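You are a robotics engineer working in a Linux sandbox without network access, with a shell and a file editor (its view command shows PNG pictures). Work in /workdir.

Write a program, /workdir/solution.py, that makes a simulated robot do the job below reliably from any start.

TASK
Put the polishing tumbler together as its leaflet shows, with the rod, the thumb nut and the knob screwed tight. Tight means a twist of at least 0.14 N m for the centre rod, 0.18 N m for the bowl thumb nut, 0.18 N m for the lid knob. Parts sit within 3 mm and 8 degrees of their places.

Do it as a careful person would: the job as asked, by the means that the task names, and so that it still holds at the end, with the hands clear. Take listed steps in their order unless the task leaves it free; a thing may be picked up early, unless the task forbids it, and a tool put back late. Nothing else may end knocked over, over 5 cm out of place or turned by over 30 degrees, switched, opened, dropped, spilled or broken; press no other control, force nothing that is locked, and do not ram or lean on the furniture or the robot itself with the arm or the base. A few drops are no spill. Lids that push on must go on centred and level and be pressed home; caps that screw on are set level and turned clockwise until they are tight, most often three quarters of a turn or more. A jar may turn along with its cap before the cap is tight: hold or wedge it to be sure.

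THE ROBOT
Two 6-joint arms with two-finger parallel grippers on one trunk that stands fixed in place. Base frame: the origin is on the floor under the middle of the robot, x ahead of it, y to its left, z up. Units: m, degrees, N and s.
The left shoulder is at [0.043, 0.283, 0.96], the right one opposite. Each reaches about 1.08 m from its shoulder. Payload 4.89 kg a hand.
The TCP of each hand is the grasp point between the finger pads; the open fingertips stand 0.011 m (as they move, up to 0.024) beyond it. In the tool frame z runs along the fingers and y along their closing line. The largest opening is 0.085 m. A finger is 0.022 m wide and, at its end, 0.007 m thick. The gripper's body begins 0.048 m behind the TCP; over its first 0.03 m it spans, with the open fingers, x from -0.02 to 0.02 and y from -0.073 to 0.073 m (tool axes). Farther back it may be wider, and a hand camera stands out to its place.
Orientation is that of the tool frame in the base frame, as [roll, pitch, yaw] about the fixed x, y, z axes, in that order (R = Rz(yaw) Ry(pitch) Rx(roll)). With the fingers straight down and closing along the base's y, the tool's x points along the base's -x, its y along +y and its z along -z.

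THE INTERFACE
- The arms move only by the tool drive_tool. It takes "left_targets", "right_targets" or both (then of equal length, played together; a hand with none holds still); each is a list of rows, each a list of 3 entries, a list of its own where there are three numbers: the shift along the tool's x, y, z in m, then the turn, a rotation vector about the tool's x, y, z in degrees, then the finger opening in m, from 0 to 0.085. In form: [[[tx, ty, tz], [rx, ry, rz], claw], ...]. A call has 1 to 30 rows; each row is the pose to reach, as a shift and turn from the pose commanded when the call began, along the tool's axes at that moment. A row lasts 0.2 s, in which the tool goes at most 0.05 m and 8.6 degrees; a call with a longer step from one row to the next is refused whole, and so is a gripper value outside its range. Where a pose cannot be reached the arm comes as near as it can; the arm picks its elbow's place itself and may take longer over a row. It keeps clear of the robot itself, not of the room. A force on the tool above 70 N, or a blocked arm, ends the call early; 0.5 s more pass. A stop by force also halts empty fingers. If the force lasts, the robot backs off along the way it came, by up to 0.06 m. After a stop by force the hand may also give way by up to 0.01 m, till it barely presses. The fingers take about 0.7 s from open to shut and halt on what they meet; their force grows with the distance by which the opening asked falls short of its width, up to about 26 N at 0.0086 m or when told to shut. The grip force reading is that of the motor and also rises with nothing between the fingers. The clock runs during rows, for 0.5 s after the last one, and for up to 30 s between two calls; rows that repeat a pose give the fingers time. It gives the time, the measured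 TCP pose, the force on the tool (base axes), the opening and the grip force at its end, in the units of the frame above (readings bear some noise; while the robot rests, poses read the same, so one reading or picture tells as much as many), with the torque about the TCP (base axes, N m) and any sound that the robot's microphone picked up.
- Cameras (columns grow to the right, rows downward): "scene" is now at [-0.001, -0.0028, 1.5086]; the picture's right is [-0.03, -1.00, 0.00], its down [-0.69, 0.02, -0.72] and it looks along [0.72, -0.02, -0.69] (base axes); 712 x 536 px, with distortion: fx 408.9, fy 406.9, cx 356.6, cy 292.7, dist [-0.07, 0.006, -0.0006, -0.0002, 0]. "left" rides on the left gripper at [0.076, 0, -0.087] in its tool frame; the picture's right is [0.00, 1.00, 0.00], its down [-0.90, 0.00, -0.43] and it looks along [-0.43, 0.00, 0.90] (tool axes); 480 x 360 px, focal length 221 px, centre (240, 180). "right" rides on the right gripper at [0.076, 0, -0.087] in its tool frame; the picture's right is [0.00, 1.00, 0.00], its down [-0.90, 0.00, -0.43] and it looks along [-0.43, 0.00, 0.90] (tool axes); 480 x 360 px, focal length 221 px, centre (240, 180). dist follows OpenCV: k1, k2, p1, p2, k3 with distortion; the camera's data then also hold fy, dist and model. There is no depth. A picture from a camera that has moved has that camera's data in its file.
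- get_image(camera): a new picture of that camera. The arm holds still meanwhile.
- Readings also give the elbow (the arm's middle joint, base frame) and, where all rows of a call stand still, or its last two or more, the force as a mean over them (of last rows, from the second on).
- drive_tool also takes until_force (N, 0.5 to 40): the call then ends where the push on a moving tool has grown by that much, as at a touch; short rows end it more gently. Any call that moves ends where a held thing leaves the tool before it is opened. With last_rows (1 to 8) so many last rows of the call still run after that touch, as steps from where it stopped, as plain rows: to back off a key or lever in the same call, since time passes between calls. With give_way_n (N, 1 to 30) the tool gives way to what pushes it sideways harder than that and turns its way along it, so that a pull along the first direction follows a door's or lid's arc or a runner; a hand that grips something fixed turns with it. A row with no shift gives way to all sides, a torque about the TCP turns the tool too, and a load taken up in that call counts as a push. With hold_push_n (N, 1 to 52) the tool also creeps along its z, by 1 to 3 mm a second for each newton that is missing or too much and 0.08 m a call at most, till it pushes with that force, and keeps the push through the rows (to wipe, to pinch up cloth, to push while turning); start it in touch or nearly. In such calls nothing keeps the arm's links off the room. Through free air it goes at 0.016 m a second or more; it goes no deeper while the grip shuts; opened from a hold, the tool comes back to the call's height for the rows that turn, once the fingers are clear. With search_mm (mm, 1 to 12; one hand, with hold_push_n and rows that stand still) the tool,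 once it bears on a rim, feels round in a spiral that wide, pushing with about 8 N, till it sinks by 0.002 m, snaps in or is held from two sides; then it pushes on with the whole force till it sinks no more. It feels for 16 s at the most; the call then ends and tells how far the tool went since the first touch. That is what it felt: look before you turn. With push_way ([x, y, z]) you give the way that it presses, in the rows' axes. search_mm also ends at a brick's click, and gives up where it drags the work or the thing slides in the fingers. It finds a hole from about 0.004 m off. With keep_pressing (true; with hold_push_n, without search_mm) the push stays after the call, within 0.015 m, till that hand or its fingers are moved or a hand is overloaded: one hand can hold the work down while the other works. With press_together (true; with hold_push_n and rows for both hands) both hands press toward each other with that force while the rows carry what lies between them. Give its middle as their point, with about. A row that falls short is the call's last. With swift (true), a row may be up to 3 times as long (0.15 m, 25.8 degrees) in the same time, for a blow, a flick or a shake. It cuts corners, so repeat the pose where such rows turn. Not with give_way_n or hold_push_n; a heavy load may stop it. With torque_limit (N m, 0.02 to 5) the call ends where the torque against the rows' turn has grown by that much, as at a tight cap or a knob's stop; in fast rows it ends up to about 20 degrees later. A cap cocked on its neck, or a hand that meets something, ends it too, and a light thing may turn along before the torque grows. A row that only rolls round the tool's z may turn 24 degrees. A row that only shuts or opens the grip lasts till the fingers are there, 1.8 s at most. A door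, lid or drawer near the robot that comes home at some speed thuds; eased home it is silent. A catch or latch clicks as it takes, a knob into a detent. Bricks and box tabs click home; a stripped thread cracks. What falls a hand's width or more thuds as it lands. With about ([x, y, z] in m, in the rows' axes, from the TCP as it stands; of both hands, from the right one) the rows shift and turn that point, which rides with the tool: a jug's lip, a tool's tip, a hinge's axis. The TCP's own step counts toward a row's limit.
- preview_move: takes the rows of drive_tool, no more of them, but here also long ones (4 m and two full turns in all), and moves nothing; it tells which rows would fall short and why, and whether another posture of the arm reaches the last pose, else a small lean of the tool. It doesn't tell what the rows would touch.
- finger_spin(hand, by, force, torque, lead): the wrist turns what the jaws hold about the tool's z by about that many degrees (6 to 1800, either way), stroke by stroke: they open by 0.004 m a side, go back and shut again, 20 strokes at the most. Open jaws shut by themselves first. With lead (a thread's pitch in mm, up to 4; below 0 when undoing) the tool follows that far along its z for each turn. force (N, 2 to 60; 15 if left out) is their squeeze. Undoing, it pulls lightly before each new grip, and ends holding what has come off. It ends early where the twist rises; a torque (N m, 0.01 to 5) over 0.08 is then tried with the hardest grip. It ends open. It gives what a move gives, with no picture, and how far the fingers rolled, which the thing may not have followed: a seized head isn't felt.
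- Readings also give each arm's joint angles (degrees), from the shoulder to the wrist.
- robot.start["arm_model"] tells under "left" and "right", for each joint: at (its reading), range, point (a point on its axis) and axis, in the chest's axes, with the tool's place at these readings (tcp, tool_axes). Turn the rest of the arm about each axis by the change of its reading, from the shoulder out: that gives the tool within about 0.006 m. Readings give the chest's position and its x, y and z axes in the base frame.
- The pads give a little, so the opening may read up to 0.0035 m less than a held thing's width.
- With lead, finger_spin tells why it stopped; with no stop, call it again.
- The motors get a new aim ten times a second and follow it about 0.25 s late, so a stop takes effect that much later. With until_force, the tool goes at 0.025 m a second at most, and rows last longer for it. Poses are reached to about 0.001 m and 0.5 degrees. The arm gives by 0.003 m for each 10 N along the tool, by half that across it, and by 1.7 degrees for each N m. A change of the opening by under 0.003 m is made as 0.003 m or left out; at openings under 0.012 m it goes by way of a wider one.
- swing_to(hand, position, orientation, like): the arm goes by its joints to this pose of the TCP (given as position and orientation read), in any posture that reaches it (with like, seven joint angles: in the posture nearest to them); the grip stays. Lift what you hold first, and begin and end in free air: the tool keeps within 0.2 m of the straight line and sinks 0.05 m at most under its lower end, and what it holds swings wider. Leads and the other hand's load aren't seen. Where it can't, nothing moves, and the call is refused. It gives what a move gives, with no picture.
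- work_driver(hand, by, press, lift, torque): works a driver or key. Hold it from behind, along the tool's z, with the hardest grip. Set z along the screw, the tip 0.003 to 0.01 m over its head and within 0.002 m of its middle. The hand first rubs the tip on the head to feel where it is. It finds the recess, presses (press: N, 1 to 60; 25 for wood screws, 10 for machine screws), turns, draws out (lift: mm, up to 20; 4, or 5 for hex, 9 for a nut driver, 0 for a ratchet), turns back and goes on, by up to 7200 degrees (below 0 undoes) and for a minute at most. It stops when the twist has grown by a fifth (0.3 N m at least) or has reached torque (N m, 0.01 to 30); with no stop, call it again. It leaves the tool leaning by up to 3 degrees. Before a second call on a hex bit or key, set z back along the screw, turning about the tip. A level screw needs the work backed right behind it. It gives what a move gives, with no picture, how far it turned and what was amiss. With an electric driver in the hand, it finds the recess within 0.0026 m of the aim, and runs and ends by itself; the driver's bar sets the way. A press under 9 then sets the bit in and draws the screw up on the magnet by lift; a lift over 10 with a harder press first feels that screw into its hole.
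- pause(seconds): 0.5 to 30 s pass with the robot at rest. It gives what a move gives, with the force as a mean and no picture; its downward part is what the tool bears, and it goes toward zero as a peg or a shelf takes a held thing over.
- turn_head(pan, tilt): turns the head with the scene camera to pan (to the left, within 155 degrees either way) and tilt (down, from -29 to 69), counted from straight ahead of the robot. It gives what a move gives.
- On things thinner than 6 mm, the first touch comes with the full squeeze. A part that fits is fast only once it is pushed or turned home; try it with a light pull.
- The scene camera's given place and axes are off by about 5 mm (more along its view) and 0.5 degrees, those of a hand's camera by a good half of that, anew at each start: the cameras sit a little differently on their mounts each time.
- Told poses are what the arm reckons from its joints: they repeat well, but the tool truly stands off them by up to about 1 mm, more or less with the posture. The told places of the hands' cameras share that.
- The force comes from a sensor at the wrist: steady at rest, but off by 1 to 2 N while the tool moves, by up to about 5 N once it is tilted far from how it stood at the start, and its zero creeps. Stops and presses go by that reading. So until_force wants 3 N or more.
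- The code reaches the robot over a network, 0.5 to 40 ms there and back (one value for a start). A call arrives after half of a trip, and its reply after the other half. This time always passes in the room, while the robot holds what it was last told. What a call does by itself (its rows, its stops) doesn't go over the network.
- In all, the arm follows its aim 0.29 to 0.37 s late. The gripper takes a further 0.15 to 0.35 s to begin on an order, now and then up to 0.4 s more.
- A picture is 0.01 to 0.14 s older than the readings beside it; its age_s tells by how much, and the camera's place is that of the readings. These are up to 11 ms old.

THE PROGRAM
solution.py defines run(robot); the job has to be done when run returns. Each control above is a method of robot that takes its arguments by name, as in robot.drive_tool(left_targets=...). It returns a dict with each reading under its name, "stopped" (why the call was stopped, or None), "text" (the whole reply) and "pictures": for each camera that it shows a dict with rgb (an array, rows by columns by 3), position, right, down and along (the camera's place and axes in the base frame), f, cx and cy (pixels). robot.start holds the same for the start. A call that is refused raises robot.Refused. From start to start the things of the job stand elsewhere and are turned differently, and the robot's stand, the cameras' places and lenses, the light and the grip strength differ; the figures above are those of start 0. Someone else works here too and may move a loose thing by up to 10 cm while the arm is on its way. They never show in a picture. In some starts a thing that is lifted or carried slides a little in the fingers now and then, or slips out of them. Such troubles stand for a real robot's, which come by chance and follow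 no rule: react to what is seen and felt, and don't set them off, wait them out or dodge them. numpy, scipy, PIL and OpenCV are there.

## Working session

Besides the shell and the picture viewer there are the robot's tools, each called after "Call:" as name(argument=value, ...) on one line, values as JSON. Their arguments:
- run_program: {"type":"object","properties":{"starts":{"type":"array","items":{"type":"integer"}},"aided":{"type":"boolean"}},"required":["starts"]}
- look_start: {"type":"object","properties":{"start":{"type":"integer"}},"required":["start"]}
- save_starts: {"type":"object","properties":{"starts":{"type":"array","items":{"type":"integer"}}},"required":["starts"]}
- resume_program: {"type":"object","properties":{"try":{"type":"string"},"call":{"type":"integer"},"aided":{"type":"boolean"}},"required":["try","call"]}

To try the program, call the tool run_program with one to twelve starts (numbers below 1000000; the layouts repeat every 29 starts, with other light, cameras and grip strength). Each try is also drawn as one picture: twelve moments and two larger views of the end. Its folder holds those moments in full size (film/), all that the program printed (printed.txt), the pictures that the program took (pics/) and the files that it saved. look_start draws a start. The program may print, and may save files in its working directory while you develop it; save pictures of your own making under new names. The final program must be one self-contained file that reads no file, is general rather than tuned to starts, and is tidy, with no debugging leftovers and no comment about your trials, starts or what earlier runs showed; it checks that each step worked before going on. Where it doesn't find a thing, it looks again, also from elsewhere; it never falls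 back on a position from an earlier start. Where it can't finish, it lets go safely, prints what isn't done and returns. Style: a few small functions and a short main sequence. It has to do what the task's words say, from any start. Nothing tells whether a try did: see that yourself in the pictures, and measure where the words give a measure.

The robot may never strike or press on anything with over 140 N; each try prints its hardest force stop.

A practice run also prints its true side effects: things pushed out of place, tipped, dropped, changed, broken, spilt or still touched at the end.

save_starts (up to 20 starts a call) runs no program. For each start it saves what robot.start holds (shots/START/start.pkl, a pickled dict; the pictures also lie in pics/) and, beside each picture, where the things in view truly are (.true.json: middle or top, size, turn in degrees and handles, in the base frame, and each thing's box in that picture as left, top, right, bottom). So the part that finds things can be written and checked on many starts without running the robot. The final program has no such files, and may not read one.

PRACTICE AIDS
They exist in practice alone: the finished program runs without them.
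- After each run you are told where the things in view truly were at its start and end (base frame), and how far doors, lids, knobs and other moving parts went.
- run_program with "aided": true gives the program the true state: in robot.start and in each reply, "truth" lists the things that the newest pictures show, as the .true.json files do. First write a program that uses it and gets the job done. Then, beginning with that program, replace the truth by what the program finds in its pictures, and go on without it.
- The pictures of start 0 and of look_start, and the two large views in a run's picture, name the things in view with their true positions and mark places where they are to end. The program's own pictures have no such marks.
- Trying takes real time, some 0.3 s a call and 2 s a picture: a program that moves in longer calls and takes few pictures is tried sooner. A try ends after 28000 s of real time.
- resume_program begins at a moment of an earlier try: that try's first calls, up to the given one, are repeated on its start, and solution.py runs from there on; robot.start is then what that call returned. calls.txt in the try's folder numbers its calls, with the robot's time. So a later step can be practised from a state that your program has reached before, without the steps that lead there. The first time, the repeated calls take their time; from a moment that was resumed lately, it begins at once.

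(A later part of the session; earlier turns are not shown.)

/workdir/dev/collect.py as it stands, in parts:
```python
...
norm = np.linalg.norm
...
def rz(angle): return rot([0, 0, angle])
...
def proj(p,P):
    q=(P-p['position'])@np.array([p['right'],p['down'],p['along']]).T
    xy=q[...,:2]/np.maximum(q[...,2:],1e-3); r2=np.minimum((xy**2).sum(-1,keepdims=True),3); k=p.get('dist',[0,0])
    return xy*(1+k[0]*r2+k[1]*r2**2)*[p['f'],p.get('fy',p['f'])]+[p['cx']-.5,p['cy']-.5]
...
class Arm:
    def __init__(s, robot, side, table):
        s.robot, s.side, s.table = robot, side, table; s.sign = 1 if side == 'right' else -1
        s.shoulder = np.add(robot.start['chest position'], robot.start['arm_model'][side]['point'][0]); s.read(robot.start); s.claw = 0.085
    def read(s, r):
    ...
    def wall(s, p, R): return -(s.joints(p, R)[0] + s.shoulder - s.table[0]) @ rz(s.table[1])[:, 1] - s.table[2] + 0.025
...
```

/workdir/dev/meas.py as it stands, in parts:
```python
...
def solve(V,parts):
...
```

View /workdir/pics/m.png

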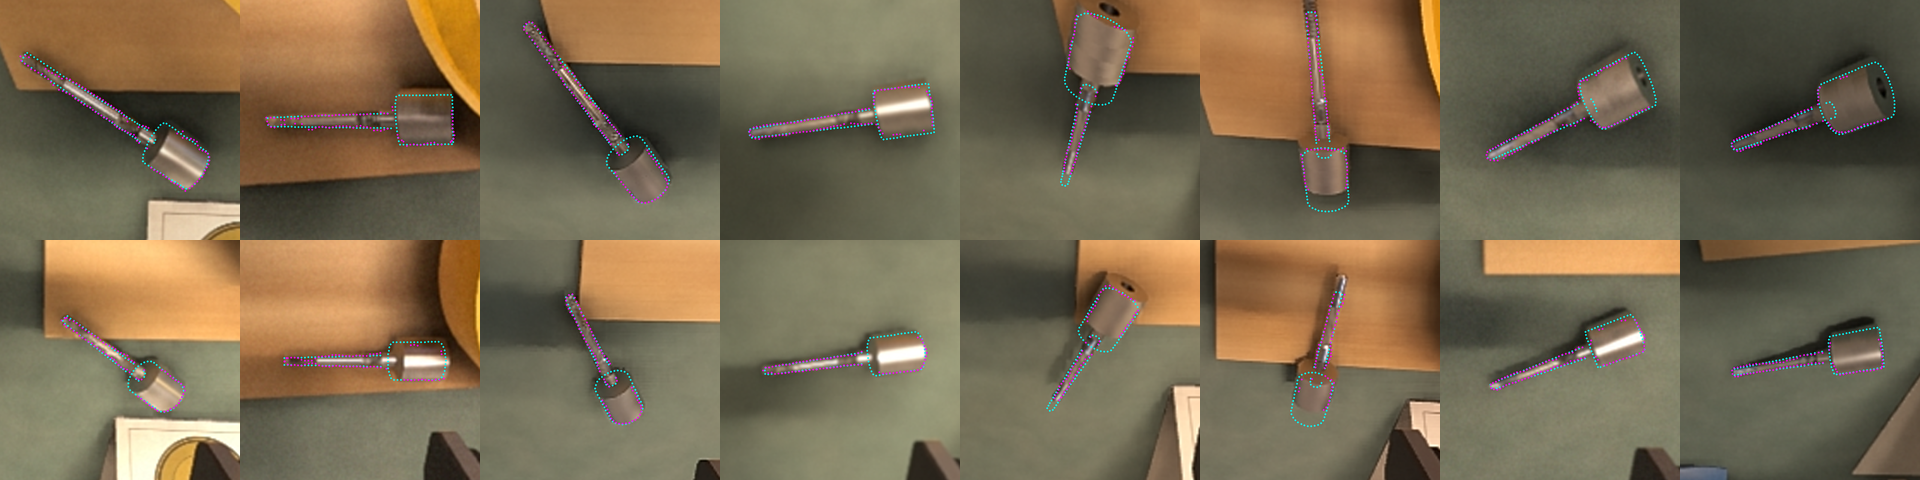

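```bash
cd /workdir && grep -v "TRUE tumbler base\|TRUE coil" runs/008_start10/printed.txt | cut -c1-330 | head -70; grep -h "search" runs/00[5-8]*/printed.txt | cut -c1-400 | head; sed -n '/^def run/,$p' runs/008_start10/solution.py | head -40
```

```text
r until_force t=409 [776.3 -17.7 887.2] F [ 0.  -0.3  0.3] T [ 0.04 -0.01  0.03] w 40.1 0.1 stopped in row 20 (right hand): touch
r palm t=409 [776.3 -17.7 887.2] F [ 0.  -0.3  0.3] T [ 0.04 -0.01  0.03] w 40.1 0.1 stopped in row 20 (right hand): touch
r spin t=425 [776.4 -17.3 889.2] F [ 0.2 -0.1 -0.3] T [0.02 0.02 0.01] w 38.4 0.1 fingers rolled: 34.0 | strokes: 2 | stopped: the twist at the wrist rose to the torque asked for
   TRUE motor plate [0.776, -0.017, 0.814] -85.0 0 [0.77, 0.859]
   TRUE centre rod [0.776, -0.017, 0.892] -120.0 0 [0.847, 0.936]
r shut t=427 [776.4 -17.3 889.2] F [ 0.   0.2 -0.5] T [ 0.04 -0.01  0.01] w 24.9 20.2 
r torque_limit t=431 [776.2 -17.2 889.3] F [-0.4  0.4 -0.4] T [ 0.   -0.03  0.06] w 24.9 20.8 stopped in row 11 (right hand): the torque grew by the amount asked
r twist t=431 [776.2 -17.2 889.3] F [-0.4  0.4 -0.4] T [ 0.   -0.03  0.06] w 24.9 20.8 stopped in row 11 (right hand): the torque grew by the amount asked
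r rest t=432 [776.3 -17.2 889.3] F [-0.4  0.2 -0.3] T [ 0.01 -0.04  0.06] w 24.9 20.7 
   TRUE motor plate [0.776, -0.017, 0.814] -88.0 0 [0.77, 0.859]
   TRUE centre rod [0.776, -0.017, 0.892] -124.0 0 [0.847, 0.936]
r grip t=449 [ 875.5 -229.4  809.4] F [ 0.3 -0.2 -0.2] T [0.05 0.01 0.01] w 44.1 20.5 
r lifted t=452 [ 875.1 -229.4 1030.1] F [-0.4  0.2 -1.9] T [-0.01 -0.07  0.01] w 44.1 20.6 
r until_force t=467 [776.2 -18.  890.6] F [0.1 0.3 0.4] T [-0.03 -0.01  0.04] w 44.1 21.0 stopped in row 27 (right hand): touch
   TRUE tumbler bowl [0.776, -0.018, 0.864] -90.0 0 [0.829, 0.899]
   TRUE bowl thumb nut [0.839, -0.363, 0.755] 30.0 0 [0.748, 0.762]
   TRUE bowl board [0.785, -0.28, 0.754] -90.0 0 [0.74, 0.768]
r grip t=484 [ 838.4 -362.3  774.2] F [-0.2 -0.5 -0.1] T [ 0.07 -0.07  0.02] w 27.6 20.7 
r lifted t=488 [ 838.8 -363.2 1029.2] F [-0.1 -0.5 -1.3] T [ 0.08 -0.03  0.01] w 27.6 20.9 
r until_force t=497 [777.1 -17.7 914.5] F [0.  0.1 0.4] T [ 0.03 -0.01  0.04] w 27.6 21.2 stopped in row 29 (right hand): touch
   TRUE bowl thumb nut [0.776, -0.017, 0.895] 31.0 0 [0.888, 0.902]
r spin t=566 [775.8 -17.  911.5] F [-0.6 -0.3 -0.5] T [ 0.04 -0.1   0.01] w 42.0 0.1 fingers rolled: 1030.0 | strokes: 7
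   TRUE tumbler bowl [0.776, -0.018, 0.864] -89.0 0 [0.829, 0.899]
   TRUE bowl thumb nut [0.776, -0.017, 0.892] 83.0 0 [0.885, 0.899]
r shut t=569 [775.8 -17.  911.5] F [-0.2 -0.4 -0.5] T [ 0.06 -0.04  0.02] w 27.6 20.9 
r torque_limit t=576 [776.9 -18.1 911.5] F [-0.8  2.6 -0.5] T [-0.05 -0.11  0.02] w 27.6 20.5 right hand out of reach, approached as far as the arm can: row 29 (row 29: joint 6 at its end (1 is at the shoulder); short by 0.003 m and 3.0 degrees)
r twist t=576 [776.9 -18.1 911.5] F [-0.8  2.6 -0.5] T [-0.05 -0.11  0.02] w 27.6 20.5 right hand out of reach, approached as far as the arm can: row 29 (row 29: joint 6 at its end (1 is at the shoulder); short by 0.003 m and 3.0 degrees)
r rest t=577 [776.9 -18.4 911.5] F [-0.4  2.3 -0.5] T [ 0.02 -0.08  0.02] w 27.6 21.2 
   TRUE motor plate [0.776, -0.018, 0.814] -87.0 0 [0.77, 0.859]
   TRUE bowl thumb nut [0.776, -0.018, 0.892] 58.0 0 [0.885, 0.899]
r  t=581 [ 777.8  -23.5 1030. ] F [-0.2  0.1 -0.6] T [-0.01 -0.03  0.  ] w 54.7 0.1 right hand out of reach, approached as far as the arm can: row 1 (row 1: joint 6 at its end (1 is at the shoulder); short by 0.014 m and 7.0 degrees)
r grip t=594 [ 658.8 -232.   781.6] F [-0.4 -0.3  1. ] T [-0.15  0.09 -0.02] w 39.1 20.4 
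r lifted t=597 [ 658.7 -232.  1029.5] F [-0.1 -0.2 -2. ] T [ 0.03 -0.03 -0.01] w 39.1 20.9 
r until_force t=606 [776.4 -18.4 927.5] F [-0.4 -0.6  0.5] T [ 0.01 -0.05  0.03] w 39.1 20.8 stopped in row 25 (right hand): touch
   TRUE tumbler lid [0.776, -0.018, 0.906] 34.0 0 [0.893, 0.919]
r grip t=622 [ 655.3 -374.4  780. ] F [ 0.  -0.1 -0.1] T [ 0.01 -0.02  0.01] w 26.0 21.1 
r lifted t=625 [ 655.7 -374.7 1030.3] F [-0.6 -0.2 -0.8] T [ 0.02 -0.1  -0.02] w 26.0 21.1 
r until_force t=632 [775.8 -17.5 942.4] F [-0.6 -0.2  0.8] T [ 0.   -0.1   0.01] w 26.0 21.1 stopped in row 13 (right hand): touch
   TRUE lid washer [0.776, -0.018, 0.921] -90.0 0 [0.919, 0.924]
r grip t=649 [ 749.3 -410.2  774.7] F [-0.4 -0.2 -0.1] T [ 0.03 -0.07  0.02] w 33.6 20.5 
r lifted t=652 [ 748.5 -411.6 1028.9] F [-0.3  0.  -0.7] T [-0.01 -0.05 -0.01] w 33.6 20.9 
r until_force t=659 [776.4 -18.  952.7] F [-0.1  1.3 -1. ] T [-0.06 -0.03  0.03] w 33.6 20.3 stopped in row 10 (right hand): touch
   TRUE lid knob [0.776, -0.018, 0.935] 122.0 0 [0.926, 0.945]
r spin t=728 [776.5 -17.6 949.8] F [-0.2  0.5 -0.1] T [-0.08 -0.04  0.  ] w 50.3 0.1 fingers rolled: 1030.0 | strokes: 7
   TRUE lid knob [0.776, -0.017, 0.932] 173.0 0 [0.923, 0.942]
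r shut t=731 [776.5 -17.6 949.9] F [-0.1  0.4  0. ] T [-0.05 -0.06  0.01] w 33.6 20.8 
r torque_limit t=738 [776.8 -18.6 950.2] F [-1.6  4.2 -0.2] T [0.11 0.   0.13] w 33.3 20.9 right hand out of reach, approached as far as the arm can: row 29 (row 29: joint 6 at its end (1 is at the shoulder); short by 0.002 m and 3.0 degrees)
r twist t=738 [776.8 -18.6 950.2] F [-1.6  4.2 -0.2] T [0.11 0.   0.13] w 33.3 20.9 right hand out of reach, approached as far as the arm can: row 29 (row 29: joint 6 at its end (1 is at the shoulder); short by 0.002 m and 3.0 degrees)
r rest t=740 [776.8 -18.8 950.2] F [-1.1  3.6  0.1] T [0.13 0.02 0.1 ] w 33.3 21.2 
['stopped', 'text', 'clock', 'left_position', 'left_orientation', 'left_contact_force', 'left_mean force', 'left_ft_torque', 'left_width', 'left_grasp_force', 'left_joint angles', 'left_elbow', 'right_position', 'right_orientation', 'right_contact_force', 'right_mean force', 'right_ft_torque', 'right_width', 'right_grasp_force',
def run(robot):
    a = Arm(robot, 'right'); a.quiet = True
    B = np.array([0.7764, -0.018, 0.74])
    def spin(by, tq, lead):
        r = a.take(robot.finger_spin(hand='right', by=by, force=30, torque=tq, lead=lead)); a.sync(); a.claw = a.width; a.log('spin'); return r
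    def twist(tq):
        a.still(1, claw=0); a.still(3); a.log('shut')
        a.drive([[[0, 0, 0], [0, 0, 1.0 * k], 0] for k in range(1, 31)], torque_limit=tq); a.log('twist'); a.still(3); a.log('rest'); a.still(1, claw=0.045)
    a.still(1, claw=0.04); a.move(B + (0.107 + 0.024 + 0.008) * UP, step=0.002, until_force=4); a.log('palm')
    a.move(a.cp + 0.002 * UP)
    spin(720, 0.22, 1.25); truth(robot, ['rod', 'base', 'motor'], 'right')
    twist(0.3); truth(robot, ['rod', 'base', 'motor'], 'right')
    a.move([*B[:2], 1.0]); 
    def pick(c, h, w):
        g = np.array([*c[:2], c[2] + h + tip(w)])
        a.move([*g[:2], 1.03], down(90), w + 0.015); a.move(g + 0.02 * UP); a.move(g, until_force=5); a.still(1, claw=0); a.still(1, claw=w + 0.01); a.move(R=down(0)); a.still(1, claw=0); a.log('grip')
        a.move([*g[:2], 1.03]); a.still(3); a.log('lifted')
    def put(z, h, w, name):
        a.move([*B[:2], 1.03]); a.move(B + (0.199 + h + tip(w)) * UP); a.pic(); a.move(B + (z - 0.002 + h + tip(w)) * UP, step=0.002, until_force=4); truth(robot, [name], 'right')
    pick([0.875, -0.23, 0.748], 0.04, 0.044); put(0.089, 0.04, 0.044, 'bowl'); a.still(1, claw=0.055); a.move([*B[:2], 1.03]); a.pic()
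    pick([0.839, -0.363, 0.748], 0.004, 0.028); put(0.141, 0.004, 0.028, 'nut')
    for k in range(3):
        r = spin(1800, 0.26, 1.25); truth(robot, ['nut', 'base', 'tumbler bowl'], 'right')
        if r['fingers rolled'] < 1790: break
    twist(0.3); truth(robot, ['nut', 'base', 'motor'], 'right'); a.move([*B[:2], 1.03])
    pick([0.659, -0.232, 0.748], 0.012, 0.04); put(0.153, 0.012, 0.04, 'tumbler lid'); a.still(1, claw=0.055); a.move([*B[:2], 1.03]); a.pic()
    pick([0.655, -0.375, 0.756], 0.0005, 0.026); put(0.177, 0.0005, 0.026, 'washer'); a.still(1, claw=0.04); a.move([*B[:2], 1.03]); a.pic()
    pick([0.748, -0.411, 0.748], 0.005, 0.034); put(0.183, 0.005, 0.034, 'knob')
    for k in range(3):
        r = spin(1800, 0.26, 1.0); truth(robot, ['knob', 'base'], 'right')
        if r['fingers rolled'] < 1790: break
    twist(0.3); a.move([*B[:2], 1.03]); a.move([0.6, -0.3, 1.03]); print(list(r))
```

```bash
cd /workdir && python3 - <<'EOF'
import json,glob,pickle,sys
sys.path.insert(0,'dev')
from collect import *
names={}
for f in glob.glob('shots/*/pics/*.true.json'):
    d=json.load(open(f)); d=d if isinstance(d,list) else d.get('things',d)
    for t in d: names.setdefault(t['name'],t)
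for n,t in names.items(): print(n, t.get('size'))
D=pickle.load(open('runs/009_start32/views.pkl','rb')); p=D['scene']['pictures']['scene']
from scipy.optimize import least_squares
px=np.array([[542,470],[808,482],[543,276],[817,283]])/2
def res(q):
    o=np.array([q[0],q[1],.742]); A=rz(q[2]); u=A@[np.cos(q[4]),0,np.sin(q[4])]*q[5]; w=-A[:,1]*q[3]
    return (proj(p,np.array([o,o+w,o+u,o+u+w]))-px).ravel()
r=least_squares(res,[1.05,.2,0,.42,1,.3]); print(r.x,np.degrees(r.x[4]),r.fun)
EOF
```

```text
tumbler base [0.156, 0.156, 0.062]
coil spring [0.018, 0.018, 0.03]
motor plate [0.132, 0.132, 0.089]
rubber cushion [0.092, 0.092, 0.004]
tumbler bowl [0.15, 0.15, 0.07]
tumbler lid [0.154, 0.154, 0.025]
lid washer [0.026, 0.026, 0.005]
centre rod [0.025, 0.025, 0.089]
bowl thumb nut [0.028, 0.028, 0.014]
lid knob [0.034, 0.034, 0.019]
spring board [0.25, 0.32, 0.024]
bowl board [0.27, 0.35, 0.028]
[ 1.09826238  0.22261653 -6.27525344  0.41936008  1.00179392  0.2994663 ] 57.39856382835823 [-0.11330495  0.36884773 -0.42701985 -0.38710675  0.09664933 -0.0088394
  0.42721296  0.03199865]
```

```bash
cd /workdir && cat > dev/main.py <<'EOF'
"""Put the polishing tumbler together in the order of its leaflet.

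The parts are found with the hand cameras, set down by touch, and checked by feeling their height.
Lengths are in metres and angles in degrees; the parts' own sizes are in millimetres.
"""
from dataclasses import dataclass, replace
from itertools import product

import cv2
import numpy as np
from numpy.linalg import norm
from scipy.ndimage import distance_transform_edt, gaussian_filter1d
from scipy.spatial.distance import cdist
from scipy.spatial.transform import Rotation

MM = 0.001
UP = np.array([0.0, 0.0, 1.0])
TABLE_TOP, TABLE_DEPTH, TABLE_WIDTH = 0.74, 0.77, 1.07
CELL = 2.5 * MM
WIDE_OPEN = 0.085
ATTEMPTS = 8


class Trouble(Exception):
    """A step did not go as it should."""


# ---------------------------------------------------------------- geometry

def unit(v):
    return v / np.maximum(norm(v, axis=-1, keepdims=True), 1e-9)


def rot(vector):
    return Rotation.from_rotvec(vector, degrees=True).as_matrix()


def rz(angle):
    return rot([0, 0, angle])


def heading(v):
    return np.degrees(np.arctan2(v[1], v[0]))


def tilt(axis):
    return heading([axis[2], norm(axis[:2])])


def lean(axis):
    """Rotation vector that takes the vertical to this axis."""
    return rz(heading(axis))[:, 1] * tilt(axis)


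def circle(count):
    angles = np.arange(count) * 2 * np.pi / count
    return np.c_[np.cos(angles), np.sin(angles), np.zeros(count)]


def rings(sizes):
    """Points on circles round the z axis, each given by its radius and height in mm."""
    return np.vstack([radius * circle(48) + height * UP for radius, height in sizes]) * MM


def down(yaw, pitch=0):
    """Tool axes: fingers down, camera toward the yaw, fingertips swung that way by the pitch."""
    return rz(yaw) @ rot([0, 180 - pitch, 0])


def fingertips(opening):
    """How far the fingertips stand beyond the TCP."""
    return 0.0242 - 0.0133 * ((opening - 0.012) / 0.073) ** 2


def tcp_for(point, axes, opening, lowest):
    """TCP that aims the fingers at a point, with their lowest corner at the given height."""
    beyond = (point[2] - lowest - 0.011 * abs(axes[2, 0])) / -axes[2, 2]
    return point + axes[:, 2] * (beyond - fingertips(opening))


def clearance(tcp, axes, opening, points):
    """Distance in mm from the points to the fingers, knuckles, body and camera of a hand."""
    tip, gap = fingertips(opening) / MM, opening / 2 / MM
    low, high = np.transpose([[(-11, gap - 7, tip - 20), (11, gap + 9, tip)],
                              [(-11, gap - 7, tip - 38), (11, gap + 15, tip - 20)],
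                              [(-18, gap, -48), (18, gap + 35, tip - 38)],
                              [(-20, 12, -78), (20, 70, -48)],
                              [(-42, 0, -250), (42, 45, -78)],
                              [(40, 0, -120), (105, 30, -62)]], (1, 0, 2))
    local = (points[norm(points - tcp, axis=1) < 0.22] - tcp) @ axes / MM
    local[:, 1] = abs(local[:, 1])
    return norm(local[:, None] - np.clip(local[:, None], low, high), axis=2).min(initial=30)


# ---------------------------------------------------------------- the parts

@dataclass(frozen=True, eq=False)
class Kind:
    """A kind of part. Heights count from its foot, but those of the foot itself from the table."""
    name: str
    colour: str
    shape: list          # convex pieces of its outline, each a list of circles
    rims: list           # sharp circles inside the outline
    level: float         # height of its bulk
    height: float
    width: float = 0     # between the fingers
    grip: float = 0      # height of the fingertips
    face: float = 0      # top of the gripped section
    seat: float = 0      # height of the foot in the finished tumbler
    above: float = 0     # how far over its seat it is let go
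    aside: float = 0     # distance of the grip from its axis
    torque: float = 0    # N m with which it is tightened


BASE = Kind('base', 'white', [[(76.7, 0), (77.9, 12), (74.3, 30), (69.2, 50)]], [(27.7, 50.4)], 40, 62)
SPRING = Kind('spring', 'steel', [[(7.7, 1), (7.7, 29)]], [], 15, 30,
              width=17.7, grip=14, face=30, seat=50)
PLATE = Kind('motor plate', 'black', [[(66, 50), (66, 55)]], [], 55, 89,
             width=32, grip=58, face=77, seat=30)
CUSHION = Kind('cushion', 'red', [[(46, 0), (46, 4)]], [(17.3, 4)], 4, 4,
               width=30, grip=-2, face=4, seat=85, above=30, aside=31)
ROD = Kind('centre rod', 'steel', [[(11, 0), (11, 26)], [(3.4, 27), (2, 89)]], [], 13, 89,
           width=25, grip=18, face=27, seat=107, above=8, torque=0.24)
BOWL = Kind('bowl', 'yellow', [[(50, 0), (70, 25), (75.3, 70)]], [(4.4, 52)], 65, 70,
            width=44, grip=40, face=52, seat=89)
NUT = Kind('thumb nut', 'yellow', [[(13.6, 6), (13.6, 13)]], [(4.1, 14)], 10, 14,
           width=27.6, grip=3, face=14, seat=141, above=7, torque=0.28)
LID = Kind('lid', 'smoke', [[(77, 7), (77, 9.3)]], [(3.4, 25)], 10, 25,
           width=39, grip=12, face=25, seat=153)
WASHER = Kind('washer', 'red', [[(13, 1), (13, 5)]], [], 4, 5,
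              width=26, grip=0, face=5, seat=178)
KNOB = Kind('knob', 'black', [[(16.8, 6), (16.8, 15), (13.7, 19)]], [(13.7, 19)], 12, 19,
            width=33.6, grip=4, face=19, seat=183, above=3, torque=0.28)
LEAFLET = [SPRING] * 4 + [PLATE, CUSHION, ROD, BOWL, NUT, LID, WASHER, KNOB]
LARGE = [BOWL, PLATE, BASE, LID]
SMALL = [CUSHION, WASHER, NUT, KNOB, ROD, SPRING]
POSTS = 52 * MM * circle(4)
PITCH = 1.25


@dataclass(eq=False)
class Part:
    kind: Kind
    foot: np.ndarray
    axis: np.ndarray
    turn: float = 0      # of the base's posts or the plate's pins
    score: float = 0

    @property
    def axes(self):
        return rot(lean(self.axis)) @ rz(self.turn)

    @property
    def middle(self):
        return self.at(self.kind.level)

    @property
    def upright(self):
        return tilt(self.axis) < 1

    def at(self, height):
        return self.foot + self.axis * height * MM

    def place(self, points):
        return self.foot + points @ self.axes.T

    def points(self):
        kind = self.kind
        hub = [(kind.width / 2, kind.face), (3, kind.height), (3, 0.65 * kind.height)]
        return self.place(rings(sum(kind.shape, hub)))

    def pointing(self, axis):
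        """The part turned about its middle."""
        return replace(self, foot=self.middle - axis * self.kind.level * MM, axis=axis)


# ---------------------------------------------------------------- seeing

def sample(image, pixels):
    return cv2.remap(image, pixels.astype(np.float32), None, cv2.INTER_LINEAR)


def project(picture, points, error=(0,) * 6):
    """Pixels of points; error is the shift (mm) and turn (0.1 degree) of the camera on its mount."""
    axes = np.transpose([picture['right'], picture['down'], picture['along']])
    local = ((points - picture['position']) @ axes - np.multiply(error[:3], MM)) @ rot(np.divide(error[3:], 10))
    flat = local[..., :2] / np.maximum(local[..., 2:], 0.01)
    spread = np.minimum((flat ** 2).sum(axis=-1, keepdims=True), 3)
    k1, k2 = picture.get('dist', (0, 0))[:2]
    focal = picture['f'], picture.get('fy', picture['f'])
    return flat * (1 + k1 * spread + k2 * spread ** 2) * focal + (picture['cx'] - 0.5, picture['cy'] - 0.5)


def chroma(rgb, blur):
    """Logarithms of red and blue over green, and of green."""
    logs = np.log(cv2.GaussianBlur(rgb.astype(np.float32), (0, 0), blur) + 4)
    return logs[..., ::2] - logs[..., 1:2], logs[..., 1]


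def table_tint(rgb):
    """The green of the table as this camera shows it."""
    hues, tint = chroma(rgb, 1.4)[0], (0, -0.2)
    for spread in (0.1, 0.08, 0.06, 0.04):
        tint = np.median(hues[norm(hues - tint, axis=2) < spread], axis=0)
    return tint


def colour_maps(rgb, tint):
    """For each colour a picture that is 1 where it shows and -1 where it doesn't."""
    hues, light = chroma(rgb, 0.7)
    red, blue = np.moveaxis(hues - tint, 2, 0)
    grey = 0.64 * red + 0.77 * blue     # zero on both the table and the wooden boards
    ground = abs(grey) < 0.04
    grey -= np.median(grey[ground])
    glare = (light - 5.42) / 0.05
    light = light - np.median((light - 1.2 * red)[ground])
    neutral = np.minimum((grey - 0.065) / 0.04, (0.3 - abs(red - 0.15)) / 0.05)
    warm = np.minimum((grey - 0.04) / 0.03, (red - blue) / 0.04)
    tests = {'red': [(red - 0.6) / 0.2],
             'yellow': [(-0.17 - grey) / 0.1],
             'steel': [cv2.morphologyEx(neutral, cv2.MORPH_CLOSE, np.ones((3, 3)))],
             'black': [neutral, (-0.1 - light) / 0.2],
             'smoke': [(grey - 0.045) / 0.03, (blue - red + 0.02) / 0.04, (light + 0.2) / 0.1, -glare],
             'white': [np.maximum(warm, glare), (blue + 0.08) / 0.05, (light + 0.1) / 0.2],
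             'green': [(0.06 - abs(grey)) / 0.03, (0.08 - abs(red + 0.01)) / 0.03, -glare],
             'wood': [(0.09 - abs(grey + 0.03)) / 0.03, (0.17 - abs(blue + 0.27)) / 0.03, (red - 0.06) / 0.03]}
    return {name: np.clip(np.min(test, axis=0), -1, 1).astype(np.float32) for name, test in tests.items()}


class View:
    """A picture from a hand's camera, taken with the fingers wide open."""

    def __init__(self, picture, arm):
        self.picture, self.arm = picture, arm
        self.rgb = cv2.GaussianBlur(picture['rgb'].astype(np.float32), (0, 0), 0.7)
        self.maps = colour_maps(picture['rgb'], arm.tint)
        self.clear = np.ones(self.rgb.shape[:2], np.float32)
        self.clear[208:, :172] = self.clear[208:, 308:] = self.clear[320:] = 0

    def project(self, points):
        return project(self.picture, points, self.arm.mount)

    def hide(self, part):
        """Leave out the pixels of a part that is already accounted for."""
        for piece in part.kind.shape:
            hull = cv2.convexHull(self.project(part.place(rings(piece))).round().astype(np.int32))
            cv2.fillConvexPoly(self.clear, hull, 0)
            cv2.polylines(self.clear, [hull], True, 0, 7)


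def top_view(views, colour, grid):
    """How strongly the views agree on a colour at the points of a grid."""
    total, weights = 0, 0.05
    for view in views:
        pixels = view.project(grid)
        weight = sample(view.clear, pixels) * (0.3 / norm(grid - view.picture['position'], axis=-1)) ** 4
        total, weights = total + weight * sample(view.maps[colour], pixels), weights + weight
    return (total / weights).astype(np.float32)


def best_match(kind, axes, height, views, grid, allowed):
    """The place on the grid, and the one of the axes, where the part's plan fits its colour best."""
    seen = top_view(views, kind.colour, grid + height * UP)
    cells = np.transpose([grid[0, 1] - grid[0, 0], grid[1, 0] - grid[0, 0]]) / CELL ** 2
    matches = []
    for axis in axes:
        part = Part(kind, -axis * kind.level * MM, axis)
        pattern = 0
        for piece in kind.shape:
            hull = cv2.convexHull((part.place(rings(piece)) @ cells + 40).round().astype(np.int32))
            inside = cv2.fillConvexPoly(np.zeros((81, 81), np.float32), hull, 1)
            around = cv2.dilate(inside, np.ones((9, 9))) - cv2.dilate(inside, np.ones((3, 3)))
            for radius, _ in kind.rims if kind in (BASE, CUSHION) else ():
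                cv2.circle(inside, (40, 40), int(radius * MM / CELL), -1, -1)
            pattern += inside / abs(inside).sum() - around / around.sum()
        score = cv2.filter2D(seen, -1, pattern) * allowed / (2 * len(kind.shape))
        foot = part.foot + grid.reshape(-1, 3)[score.argmax()] + height * UP
        matches.append(replace(part, foot=foot, score=score.max()))
    return max(matches, key=lambda match: match.score)


def outline(part, view, with_rims):
    """Points of a part, in its own frame, that lie on its outline in a view, and the normals there."""
    points, normals = np.zeros((0, 3)), np.zeros((0, 2))
    for piece in map(rings, part.kind.shape + [[rim] for rim in part.kind.rims if with_rims]):
        pixels = view.project(part.place(piece))
        hull = cv2.convexHull(pixels.astype(np.float32), returnPoints=False)[:, 0]
        hull = np.r_[hull, hull[0]]
        sides = np.diff(pixels[hull], axis=0)
        way = np.r_[0, (norm(sides, axis=1) + 2).cumsum()]
        stops = np.linspace(0, way[-1], int(min(way[-1] / 4, 100)), endpoint=False)
        new = np.transpose([np.interp(stops, way, column) for column in piece[hull].T])
        apart = (cdist(view.project(part.place(new)), view.project(part.place(points))) > 3).all(axis=1)
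        points = np.r_[points, new[apart]]
        normals = np.r_[normals, unit(sides[np.searchsorted(way, stops[apart], 'right') - 1, ::-1] * (1, -1))]
    return points, normals


def edges(part, view, reach):
    """Match the outline to the picture within reach pixels: by colour from afar, then by contrast."""
    sharp = reach < 5 and part.kind.colour != 'steel'
    points, normals = outline(part, view, sharp)
    steps = np.arange(-reach, reach + 0.1, 0.25)
    lines = view.project(part.place(points))[:, None] + steps[:, None] * normals[:, None]
    clear = sample(view.clear, lines) > 0.99
    if sharp:
        strength = norm(gaussian_filter1d(sample(view.rgb, lines), 2, 1, order=1, mode='nearest'), axis=2) - 0.6
    else:
        strength = (sample(view.maps[part.kind.colour], lines) * clear).cumsum(axis=1)
    best = np.arange(len(lines)), strength.argmax(axis=1)
    visible = clear[:, len(steps) // 2]
    found = visible & np.roll(clear, -4, axis=1)[best] & (strength[best] > 0) & (abs(steps[best[1]]) <= reach - 1)
    return view, points[found], normals[found], lines[best][found], visible.sum()


def fit(part, views, freedoms, calibrate=False):
    """Move a part along the first of x, y, z and two tilts till its outline lies on the views' edges."""
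    def posed(x):
        if calibrate:
            views[0].arm.mount = x[5:]
        return replace(part, foot=part.foot + x[:3] * MM).pointing(part.axes @ rot([*x[3:5] * 4, 0]) @ UP)

    def misfit(x):
        moved = posed(x)
        return np.concatenate([((view.project(moved.place(points)) - pixels) * normals).sum(axis=1)
                               for view, points, normals, pixels, _ in matches])

    x, free = np.zeros(11), np.eye(11)[np.r_[np.arange(5) < freedoms, [calibrate] * 6]]
    prior = np.diag(free @ ([0.002] * 5 + [0.1] * 6))
    for reach in (12, 9, 7, 6, 5, 5, 4, 3.5, 3, 3, 2.5, 2.5):
        matches = [edges(posed(x), view, reach) for view in views]
        off = misfit(x)
        slopes = np.array([misfit(x + 0.1 * step) - off for step in free]) / 0.1
        weighted = slopes / (1 + (4 * off / reach) ** 2)
        x = x - np.linalg.solve(weighted @ slopes.T + prior, weighted @ off + prior @ free @ x) @ free
    return replace(posed(x), score=np.exp(-misfit(x) ** 2 / 2).sum() / max(sum(m[-1] for m in matches), 60))


def find(kind, views, grid, allowed, height=None):
    """The best-fitting pose of a loose part: upright, lying on its side or leaning on a board's edge."""
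    standing = best_match(kind, [UP], height or max(kind.level + 6, 17) * MM, views, grid, allowed)
    fits = [fit(standing, views, 3)]
    if kind in (SPRING, ROD):
        fits.append(fit(best_match(kind, circle(60), 13 * MM, views, grid, allowed), views, 5))
    if kind in (NUT, KNOB):
        fits += [fit(fits[0].pointing(axis), views, 3) for axis in unit(UP + 0.6 * circle(8))]
    return max(fits, key=lambda part: part.score)


def post_turn(part, views):
    """The turn of the base's four posts, or of the four dots over the plate's pins."""
    marks = rings([(5, 55)] if part.kind is PLATE else [(5, 50), (5, 55), (5, 60), (3.3, 62)])
    turns = np.arange(0, 90, 0.25)
    points = np.array([part.foot + (POSTS[:, None] + marks).reshape(-1, 3) @ rz(turn).T for turn in turns])
    contrast = 0
    for view in views:
        slope = np.hypot(*np.gradient(view.rgb.mean(axis=2))) * view.clear
        contrast += np.sqrt(sample(slope, view.project(points))).sum(axis=1)
    return turns[gaussian_filter1d(contrast, 2, mode='wrap').argmax()]


class Table:
    """The table top as the head camera shows it; a wall runs along its right edge."""

    def __init__(self, picture):
        hues, light = chroma(picture['rgb'], 1.4)
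        green = norm(hues - table_tint(picture['rgb']), axis=2) < 0.08
        green = np.float32(green & (abs(light - np.median(light[green])) < 0.55))
        room = np.dstack([*np.mgrid[0.2:1.8:0.01, -1:1:0.01], np.full((160, 200), TABLE_TOP)])
        inside = np.pad(np.ones((round(TABLE_DEPTH / 0.01), round(TABLE_WIDTH / 0.01)), np.float32), 4)
        pattern = inside - cv2.blur(inside, (7, 7)) + 0.03 * inside
        scores = np.array([cv2.filter2D(sample(green, project(picture, room @ rz(yaw).T)), -1, pattern,
                                        borderType=cv2.BORDER_CONSTANT) for yaw in range(-80, 81)])
        index, row, column = np.unravel_index(scores.argmax(), scores.shape)
        self.yaw = index - 80
        self.axes = rz(self.yaw)
        self.front = self.axes @ (room[row, column] - (TABLE_DEPTH / 2, 0, 0))
        deep, across = np.mgrid[0:TABLE_DEPTH:CELL, -TABLE_WIDTH / 2:TABLE_WIDTH / 2:CELL]
        self.grid = self.at(np.dstack([deep, across, 0 * deep]))

    def at(self, offsets):
        return self.front + offsets @ self.axes.T

    def from_wall(self, point):
        return (point - self.front) @ self.axes[:, 1] + TABLE_WIDTH / 2


# ---------------------------------------------------------------- moving

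class Arm:
    def __init__(self, robot, side, table):
        self.robot, self.side, self.table = robot, side, table
        self.inward = 1 if side == 'right' else -1
        self.shoulder = np.add(robot.start['chest position'], robot.start['arm_model'][side]['point'][0])
        self.opening, self.tint, self.mount = WIDE_OPEN, None, np.zeros(6)
        self.read(robot.start)

    def read(self, reply):
        self.tcp = np.array(reply[f'{self.side}_position'])
        self.axes = Rotation.from_euler('xyz', reply[f'{self.side}_orientation'], degrees=True).as_matrix()
        self.width = reply[f'{self.side}_width']
        return reply.get('stopped')

    def posture(self, tcp, axes):
        """For a tool pose: the way from shoulder to wrist, the arm's heading and the hand's roll."""
        hand = tcp - 0.242 * axes[:, 2] - self.shoulder
        yaw = heading(hand) - self.inward * np.degrees(np.arcsin(0.134 / max(norm(hand[:2]), 0.134)))
        across = rz(yaw)[:, 1]
        link = unit(np.cross(axes[:, 2], across))
        return hand - 0.1 * link - self.inward * 0.134 * across, yaw, heading(link @ axes * (-1, 1, 1))

    def within(self, tcp, axes):
        """The nearest TCP at this height that is in reach and keeps the wrist off the wall."""
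        for _ in range(8):
            wrist = self.posture(tcp, axes)[0]
            shift = unit(wrist * (1, 1, 0)) * (np.clip(norm(wrist), 0.22, 0.812) - norm(wrist))
            shift += self.table.axes[:, 1] * max(0.06 - self.table.from_wall(self.shoulder + wrist), 0)
            if not shift.any():
                break
            tcp = tcp + shift
        return tcp

    def reaches(self, tcp, axes):
        wrist, _, roll = self.posture(tcp, axes)
        return 0.22 < norm(wrist) < 0.812 and abs(roll) < 160 and self.table.from_wall(self.shoulder + wrist) > 0.06

    def drive(self, poses, **limits):
        """Run through poses, one to a row, and tell what stopped the arm, if anything."""
        for first in range(0, len(poses), 30):
            rows = [[((tcp - self.tcp) @ self.axes).tolist(),
                     Rotation.from_matrix(self.axes.T @ axes).as_rotvec(degrees=True).tolist(), self.opening]
                    for tcp, axes in poses[first:first + 30]]
            stopped = self.read(self.robot.drive_tool(**{f'{self.side}_targets': rows}, **limits))
            if stopped:
                return stopped
        return None

    def move(self, tcp, axes):
        """Go straight through free air, rolling the hand the way that its last joint allows."""
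        def coordinates(place, frame):
            _, yaw, roll = self.posture(place, frame)
            slant = lean(-frame[:, 2])
            return np.r_[place, slant[:2], yaw - roll + heading(-rz(roll - yaw) @ rot(-slant) @ frame[:, 0])]

        start, end = coordinates(self.tcp, self.axes), coordinates(tcp, axes)
        way = end - start
        count = int(max(norm(way[:3]) / 0.035, (norm(way[3:5]) + abs(way[5])) / 8)) + 1
        poses = []
        for row in [*np.linspace(start, end, count + 1)[1:], end]:
            frame = rot([*row[3:5], 0]) @ down(row[5])
            poses.append((self.within(row[:3], frame), frame))
        stopped = self.drive(poses)
        if stopped:
            raise Trouble(stopped)

    def creep(self, tcp, force=4, step=2 * MM):
        """Go slowly toward a place and tell whether the hand met something on the way."""
        line = np.linspace(self.tcp, tcp, int(norm(tcp - self.tcp) / step) + 2)[1:]
        return bool(self.drive([(point, self.axes) for point in line], until_force=force))

    def fingers(self, opening):
        self.opening = opening
        self.drive([(self.tcp, self.axes)])

    def holds(self, kind):
        return abs(self.width / MM - kind.width) < 3.5

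    def view(self):
        picture = self.robot.get_image(camera=self.side)['pictures'][self.side]
        if self.tint is None:
            self.tint = table_tint(picture['rgb'])
        return View(picture, self)

    def rest_pose(self):
        yaw = -self.inward * max(0, -self.inward * self.table.yaw)
        return self.shoulder + rz(yaw) @ (0.38, 0.1 * self.inward, 0.14), down(yaw)


# ---------------------------------------------------------------- the bench

class Bench:
    """The arms, and all that is known of the things on the table."""

    def __init__(self, robot):
        self.table = Table(robot.start['pictures']['scene'])
        self.arms = [Arm(robot, side, self.table) for side in ('left', 'right')]
        self.base = None                 # as last measured
        self.gauged_by = None            # the arm whose camera measured it
        self.done = 0                    # steps of the leaflet
        self.loose = []                  # parts still to be fitted
        self.scenery = np.zeros((0, 3))  # points on the leaflet and other things that are no parts
        self.spots = np.zeros((0, 3))    # places on the bare table

    def seat(self, step):
        kind = LEAFLET[step]
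        post = POSTS[step] if kind is SPRING else 0
        return Part(kind, self.base.place(post + kind.seat * MM * UP), UP, self.base.turn)

    def tumbler(self):
        return [self.base, *map(self.seat, range(self.done))] if self.base else []

    def crown(self):
        """The topmost large part of the tumbler, by which the cameras know it."""
        return [part for part in self.tumbler() if part.kind in LARGE][-1]

    def points(self, without=None):
        parts = [part.points() for part in self.tumbler() + self.loose if part is not without]
        return np.vstack([np.zeros((0, 3)), *parts])

    def obstacles(self, without=None):
        return np.r_[self.points(without), self.scenery]

    def top(self, start, end, without=None):
        """Height of the tallest part near a line."""
        points = self.points(without)
        near = (cdist(points[:, :2], np.linspace(start, end, 20)[:, :2]) < 0.11).any(axis=1)
        return points[near, 2].max(initial=TABLE_TOP + 0.03)


def travel(bench, arm, tcp, axes, load=None):
    """Bring a hand, over all that is in the way, to a pose; the other arm makes room first."""
    for other in bench.arms:
        if other is not arm:
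            park(bench, other)
    hop(bench, arm, tcp, axes, load)


def hop(bench, arm, tcp, axes, load=None):
    height = bench.top(arm.tcp, tcp, load) + 0.045 + (load.kind.grip * MM + 0.01 if load else 0)
    if arm.tcp[2] < height - 0.003:
        arm.move(np.r_[arm.tcp[:2], height], arm.axes)
    if tcp[2] < height - 0.003:
        arm.move(np.r_[tcp[:2], height], axes)
    arm.move(tcp, axes)


def park(bench, arm):
    tcp, axes = arm.rest_pose()
    if norm(arm.within(tcp, axes) - arm.tcp) > 0.02:
        hop(bench, arm, tcp, axes)


def survey_views(bench):
    """Pictures of the whole table, each from the hand that gets there more easily."""
    views = []
    for deep, across, pitch in ((0.13, 0.3, 0), (0.3, 0.3, 15), (0.3, 0.08, 15), (0.13, 0.08, 0),
                                (0.13, -0.15, 0), (0.13, -0.34, 0), (0.3, -0.34, 15), (0.3, -0.15, 15)):
        tcp, axes = bench.table.at(np.array([deep, across, 0.25])), down(bench.table.yaw, pitch)
        arm = min(bench.arms, key=lambda arm: norm(tcp - arm.shoulder))
        travel(bench, arm, arm.within(tcp, axes), axes)
        views.append(wide_view(arm))
    return views


def wide_view(arm):
    if arm.opening != WIDE_OPEN:
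        arm.fingers(WIDE_OPEN)
    return arm.view()


def map_table(bench, views):
    """Note the bare places and the scenery, and return the cells on which a part may lie."""
    grid = bench.table.grid
    green, wood = top_view(views, 'green', grid), top_view(views, 'wood', grid + 8 * MM * UP)
    other = np.uint8(cv2.blur(np.maximum(green, wood), (5, 5)) < -0.1)
    other = cv2.morphologyEx(other, cv2.MORPH_OPEN, np.ones((17, 17)))
    other = np.maximum.accumulate(cv2.morphologyEx(other, cv2.MORPH_CLOSE, np.ones((1, 61))), axis=0) > 0
    heights = np.minimum(other.cumsum(axis=0) * CELL * 1.6, 0.26)   # as steep and as tall as the leaflet
    bench.scenery = (grid + heights[..., None] * UP)[::4, ::4][other[::4, ::4]]
    room = distance_transform_edt(np.pad(cv2.blur(green, (3, 3)) > 0.2, 1))[1:-1, 1:-1] * CELL
    bench.spots = grid[::8, ::8][room[::8, ::8] > 0.035]
    return ~other


def survey(bench):
    """Look over the table and note where the tumbler and all loose parts are."""
    def search(kind, allowed, height=None):
        part = find(kind, views, bench.table.grid, allowed, height)
        if part.score > 0.3:
            found.append(part)
            for view in views:
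                view.hide(part)

    views, found = survey_views(bench), []
    crown = bench.crown() if bench.base else Part(BASE, TABLE_TOP * UP, UP)
    search(crown.kind, True, crown.middle[2] - TABLE_TOP)
    if not found:
        raise Trouble('the tumbler is not to be seen')
    bench.base = Part(BASE, np.r_[found.pop().foot[:2], TABLE_TOP], UP, crown.turn)
    bench.gauged_by = None
    for view, part in product(views, bench.tumbler()):
        view.hide(part)
    wanted = sorted(LEAFLET[bench.done:], key=(LARGE + SMALL).index)
    for kind in [kind for kind in wanted if kind in LARGE]:
        search(kind, True)
    allowed = map_table(bench, views)
    for kind in [kind for kind in wanted if kind in SMALL]:
        search(kind, allowed)
    bench.loose = found


def close_views(bench, arm, part):
    """Three pictures from around a part, with the other parts left out."""
    offset = np.array([part.kind.shape[0][-1][0] * MM / 2 + 0.005, 0, 0.1])
    obstacles, views = bench.obstacles(), []
    for roll in (-100, 100, 0):
        poses = []
        for pitch in (0, 10, 20, 30, 45):
            axes = down(heading(part.middle - arm.shoulder), pitch) @ rz(roll)
            tcp = part.middle - axes @ offset
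            tcp[2] = max(tcp[2], bench.top(tcp, tcp) + 0.045)
            near = arm.within(tcp, axes)
            poses.append((pitch + norm(near - tcp) / MM - 5 * clearance(near, axes, WIDE_OPEN, obstacles), near, axes))
        travel(bench, arm, *min(poses, key=lambda pose: pose[0])[1:])
        views.append(wide_view(arm))
    return views


def gauge(bench, arm):
    """Measure where the tumbler stands; the first such look also calibrates the hand's camera."""
    crown = bench.crown()
    views = close_views(bench, arm, crown)
    seen = fit(crown, views, 2, calibrate=crown.kind is BASE and not arm.mount.any())
    if seen.score < 0.5:
        raise Trouble('the tumbler is not where it was')
    bench.base.foot = np.r_[seen.foot[:2], TABLE_TOP]
    if crown.kind is BASE and (bench.done == 0 or norm(seen.foot - crown.foot) > 3 * MM):
        bench.base.turn += (post_turn(seen, views) - crown.turn + 45) % 90 - 45
    bench.gauged_by = arm


def inspect(bench, arm, part):
    """Measure the pose of a loose part from near by."""
    views = close_views(bench, arm, part)
    for view, other in product(views, bench.tumbler() + bench.loose):
        if other is not part and norm((other.foot - part.foot)[:2]) > 0.01:
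            view.hide(other)
    offsets = np.dstack([*np.mgrid[-60:61, -60:61] * CELL, np.zeros((121, 121))])
    grid = np.r_[part.middle[:2], TABLE_TOP] + offsets
    seen = find(part.kind, views, grid, norm(offsets, axis=2) < 0.03, part.middle[2] - TABLE_TOP)
    if seen.score < (0.35 if part.kind.colour == 'steel' else 0.5):
        raise Trouble(f'the {part.kind.name} is not where it was')
    part.foot, part.axis, part.score = seen.foot, seen.axis, seen.score
    if part.kind is PLATE:
        part.turn = post_turn(part, views)


# ---------------------------------------------------------------- planning

def loose_opening(kind):
    return (kind.width + 12) * MM


def effort(arm, tcp, axes, kind, obstacles, rise):
    """Cost of a tool pose that the hand must also reach higher by rise; infinite where it won't do."""
    if tilt(-axes[:, 2]) > 56 or not (arm.reaches(tcp, axes) and arm.reaches(tcp + rise * UP, axes)):
        return np.inf
    room = clearance(tcp, axes, loose_opening(kind), obstacles)
    return tilt(-axes[:, 2]) + 0.05 * abs(arm.posture(tcp, axes)[2]) + 100 / room if room > 1.5 else np.inf


def grasps(arm, part, obstacles):
    """Tool poses from which an arm can take a part, the easiest first."""
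    kind, options = part.kind, []
    aim = part.at(kind.grip + 7) if part.upright else part.middle
    lowest = max(aim[2] - 7 * MM, TABLE_TOP + 1.5 * MM)
    pitches = range(-30, 31, 10) if part.upright else range(-135, 136, 15)
    for pitch, spin, side in product(pitches, range(0, 360, 15 if part.upright else 180), {kind.aside, -kind.aside}):
        axes = rot(lean(part.axis)) @ down(heading(part.axis) + spin, pitch)
        if axes[2, 2] < -0.5:
            tcp = tcp_for(aim + side * MM * axes[:, 1], axes, kind.width * MM, lowest)
            options.append((effort(arm, tcp, axes, kind, obstacles, 0.03), tcp, axes))
    return [option for option in sorted(options, key=lambda option: option[0]) if option[0] < np.inf]


def carried(part, goal, tcp, axes):
    """The tool pose that brings a part, held at this tool pose, to a goal."""
    turn = goal.axes @ part.axes.T
    return goal.foot + turn @ (tcp - part.foot), turn @ axes


def goals(bench, part):
    """Where to bring a part, in order of choice: to its seat, or to where it can be taken better."""
    kind, seat = part.kind, bench.seat(bench.done)
    seat.foot = seat.at(kind.above)
    if part.upright or kind is SPRING:
        yield [seat] if part.upright else [seat, seat.pointing(-UP)], True
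    obstacles = bench.obstacles(part)
    fitter = min(bench.arms, key=lambda arm: norm(arm.shoulder - seat.foot) + 0.3 * norm(arm.shoulder - part.foot))
    spots = [spot for spot in bench.spots if fitter.reaches(spot + 0.15 * UP, down(heading(spot - fitter.shoulder)))]
    spots.sort(key=lambda spot: norm(spot - part.foot) + norm(spot - seat.foot) + norm(spot - fitter.shoulder))
    for lying in (False, True):
        places = [Part(kind, spot + kind.width / 2 * MM * UP, unit((fitter.shoulder - spot) * (1, 1, 0)))
                  if lying else Part(kind, spot, UP) for spot in spots]
        free = (place for place in places if cdist(place.points()[::6, :2], obstacles[:, :2]).min() > 0.03)
        for _, place in zip(range(3), free):
            yield [place], False


def plan(bench, arms, part):
    """Choose an arm, a grasp and a goal for a part, and tell whether that goal is its seat."""
    obstacles = bench.obstacles(part)
    options = sorted([(*grasp, arm) for arm in arms for grasp in grasps(arm, part, obstacles)], key=lambda o: o[0])
    for places, final in goals(bench, part):
        rise = bench.top(places[0].foot, places[0].foot, part) + 0.01 - places[0].foot[2] if final else 0.03
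        best, choice = np.inf, None
        for (cost, tcp, axes, arm), place in product(options, places):
            for spin in range(0, 360, 90 if part.kind is PLATE else 15) if cost < best else ():
                goal = replace(place, turn=place.turn + spin)
                there, turned = carried(part, goal, tcp, axes)
                total = cost + effort(arm, there, turned, part.kind, obstacles, rise) + 200 * abs(turned[2, 1])
                if total < best:
                    best, choice = total, (arm, tcp, axes, goal, final)
        if choice:
            return choice
    raise Trouble(f'no hand gets at the {part.kind.name}')


# ---------------------------------------------------------------- handling

def pick(bench, arm, part, tcp, axes):
    """Grip a part and return the tool pose at which it sits centred between the fingers."""
    kind = part.kind
    before = tcp - axes[:, 2] * (kind.height - kind.grip + 10 if part.upright else 30) * MM
    arm.opening = loose_opening(kind)
    travel(bench, arm, before, axes)
    if arm.creep(tcp, step=3 * MM) and norm(arm.tcp - tcp) > 5 * MM:
        raise Trouble(f'the fingers met something on their way to the {kind.name}')
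    arm.fingers(0)
    if not arm.holds(kind):
        raise Trouble(f'the fingers missed the {kind.name}')
    return arm.tcp + axes[:, 1] * ((tcp - arm.tcp) @ axes[:, 1]), arm.axes


def lower(bench, arm, part, tcp, axes, drop):
    """Carry a part to a tool pose, the last stretch by touch; return how far over it the hand stopped."""
    travel(bench, arm, tcp + drop * UP, axes, part)
    if not arm.holds(part.kind):
        raise Trouble(f'the {part.kind.name} slipped out')
    arm.creep(tcp if part.kind is CUSHION else tcp - 6 * MM * UP)
    return arm.tcp[2] - tcp[2]


def insert(bench, arm, part, tcp, axes):
    """Bring a part down on its post, stud or rod, feeling for the hole if it stops short."""
    kind = part.kind
    top = max(fitted.at(fitted.kind.height)[2] for fitted in bench.tumbler())
    short = lower(bench, arm, part, tcp, axes, top - TABLE_TOP + (10 - kind.seat - kind.above) * MM)
    if short > 2.5 * MM:
        arm.drive([(arm.tcp, arm.axes)] * 5, hold_push_n=6, search_mm=5, push_way=(-UP @ arm.axes).tolist())
        arm.creep(np.r_[arm.tcp[:2], tcp[2] - 4 * MM])


def let_go(arm, kind):
    arm.fingers(min(arm.width + (8 if kind is CUSHION else 12) * MM, WIDE_OPEN))


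def back_off(arm, kind):
    arm.move(arm.tcp - arm.axes[:, 2] * (kind.face - kind.grip + 12) * MM, arm.axes)


def screw(arm, seat):
    """Turn a threaded part down till it holds its torque."""
    kind = seat.kind
    axes = rot(-lean(-arm.axes[:, 2])) @ arm.axes
    arm.move(seat.at(kind.above + kind.grip + fingertips(kind.width * MM) / MM), axes)
    for _ in range(5):
        stopped = arm.read(arm.robot.finger_spin(hand=arm.side, by=1080, force=30, torque=kind.torque, lead=PITCH))
        if stopped:
            break
    if 'torque asked' not in (stopped or ''):
        raise Trouble(f'the {kind.name} did not get tight')


def feel(arm, seat):
    """Touch a fitted part from above and return by how many mm it stands too high."""
    kind = seat.kind
    face, gap = seat.at(kind.face), (kind.width / 2 + 2 * kind.aside) * MM
    yaw = heading(face - arm.shoulder)
    frames = [rot(-lean(-arm.axes[:, 2])) @ arm.axes] + [down(yaw, pitch) for pitch in range(5, 50, 5)]
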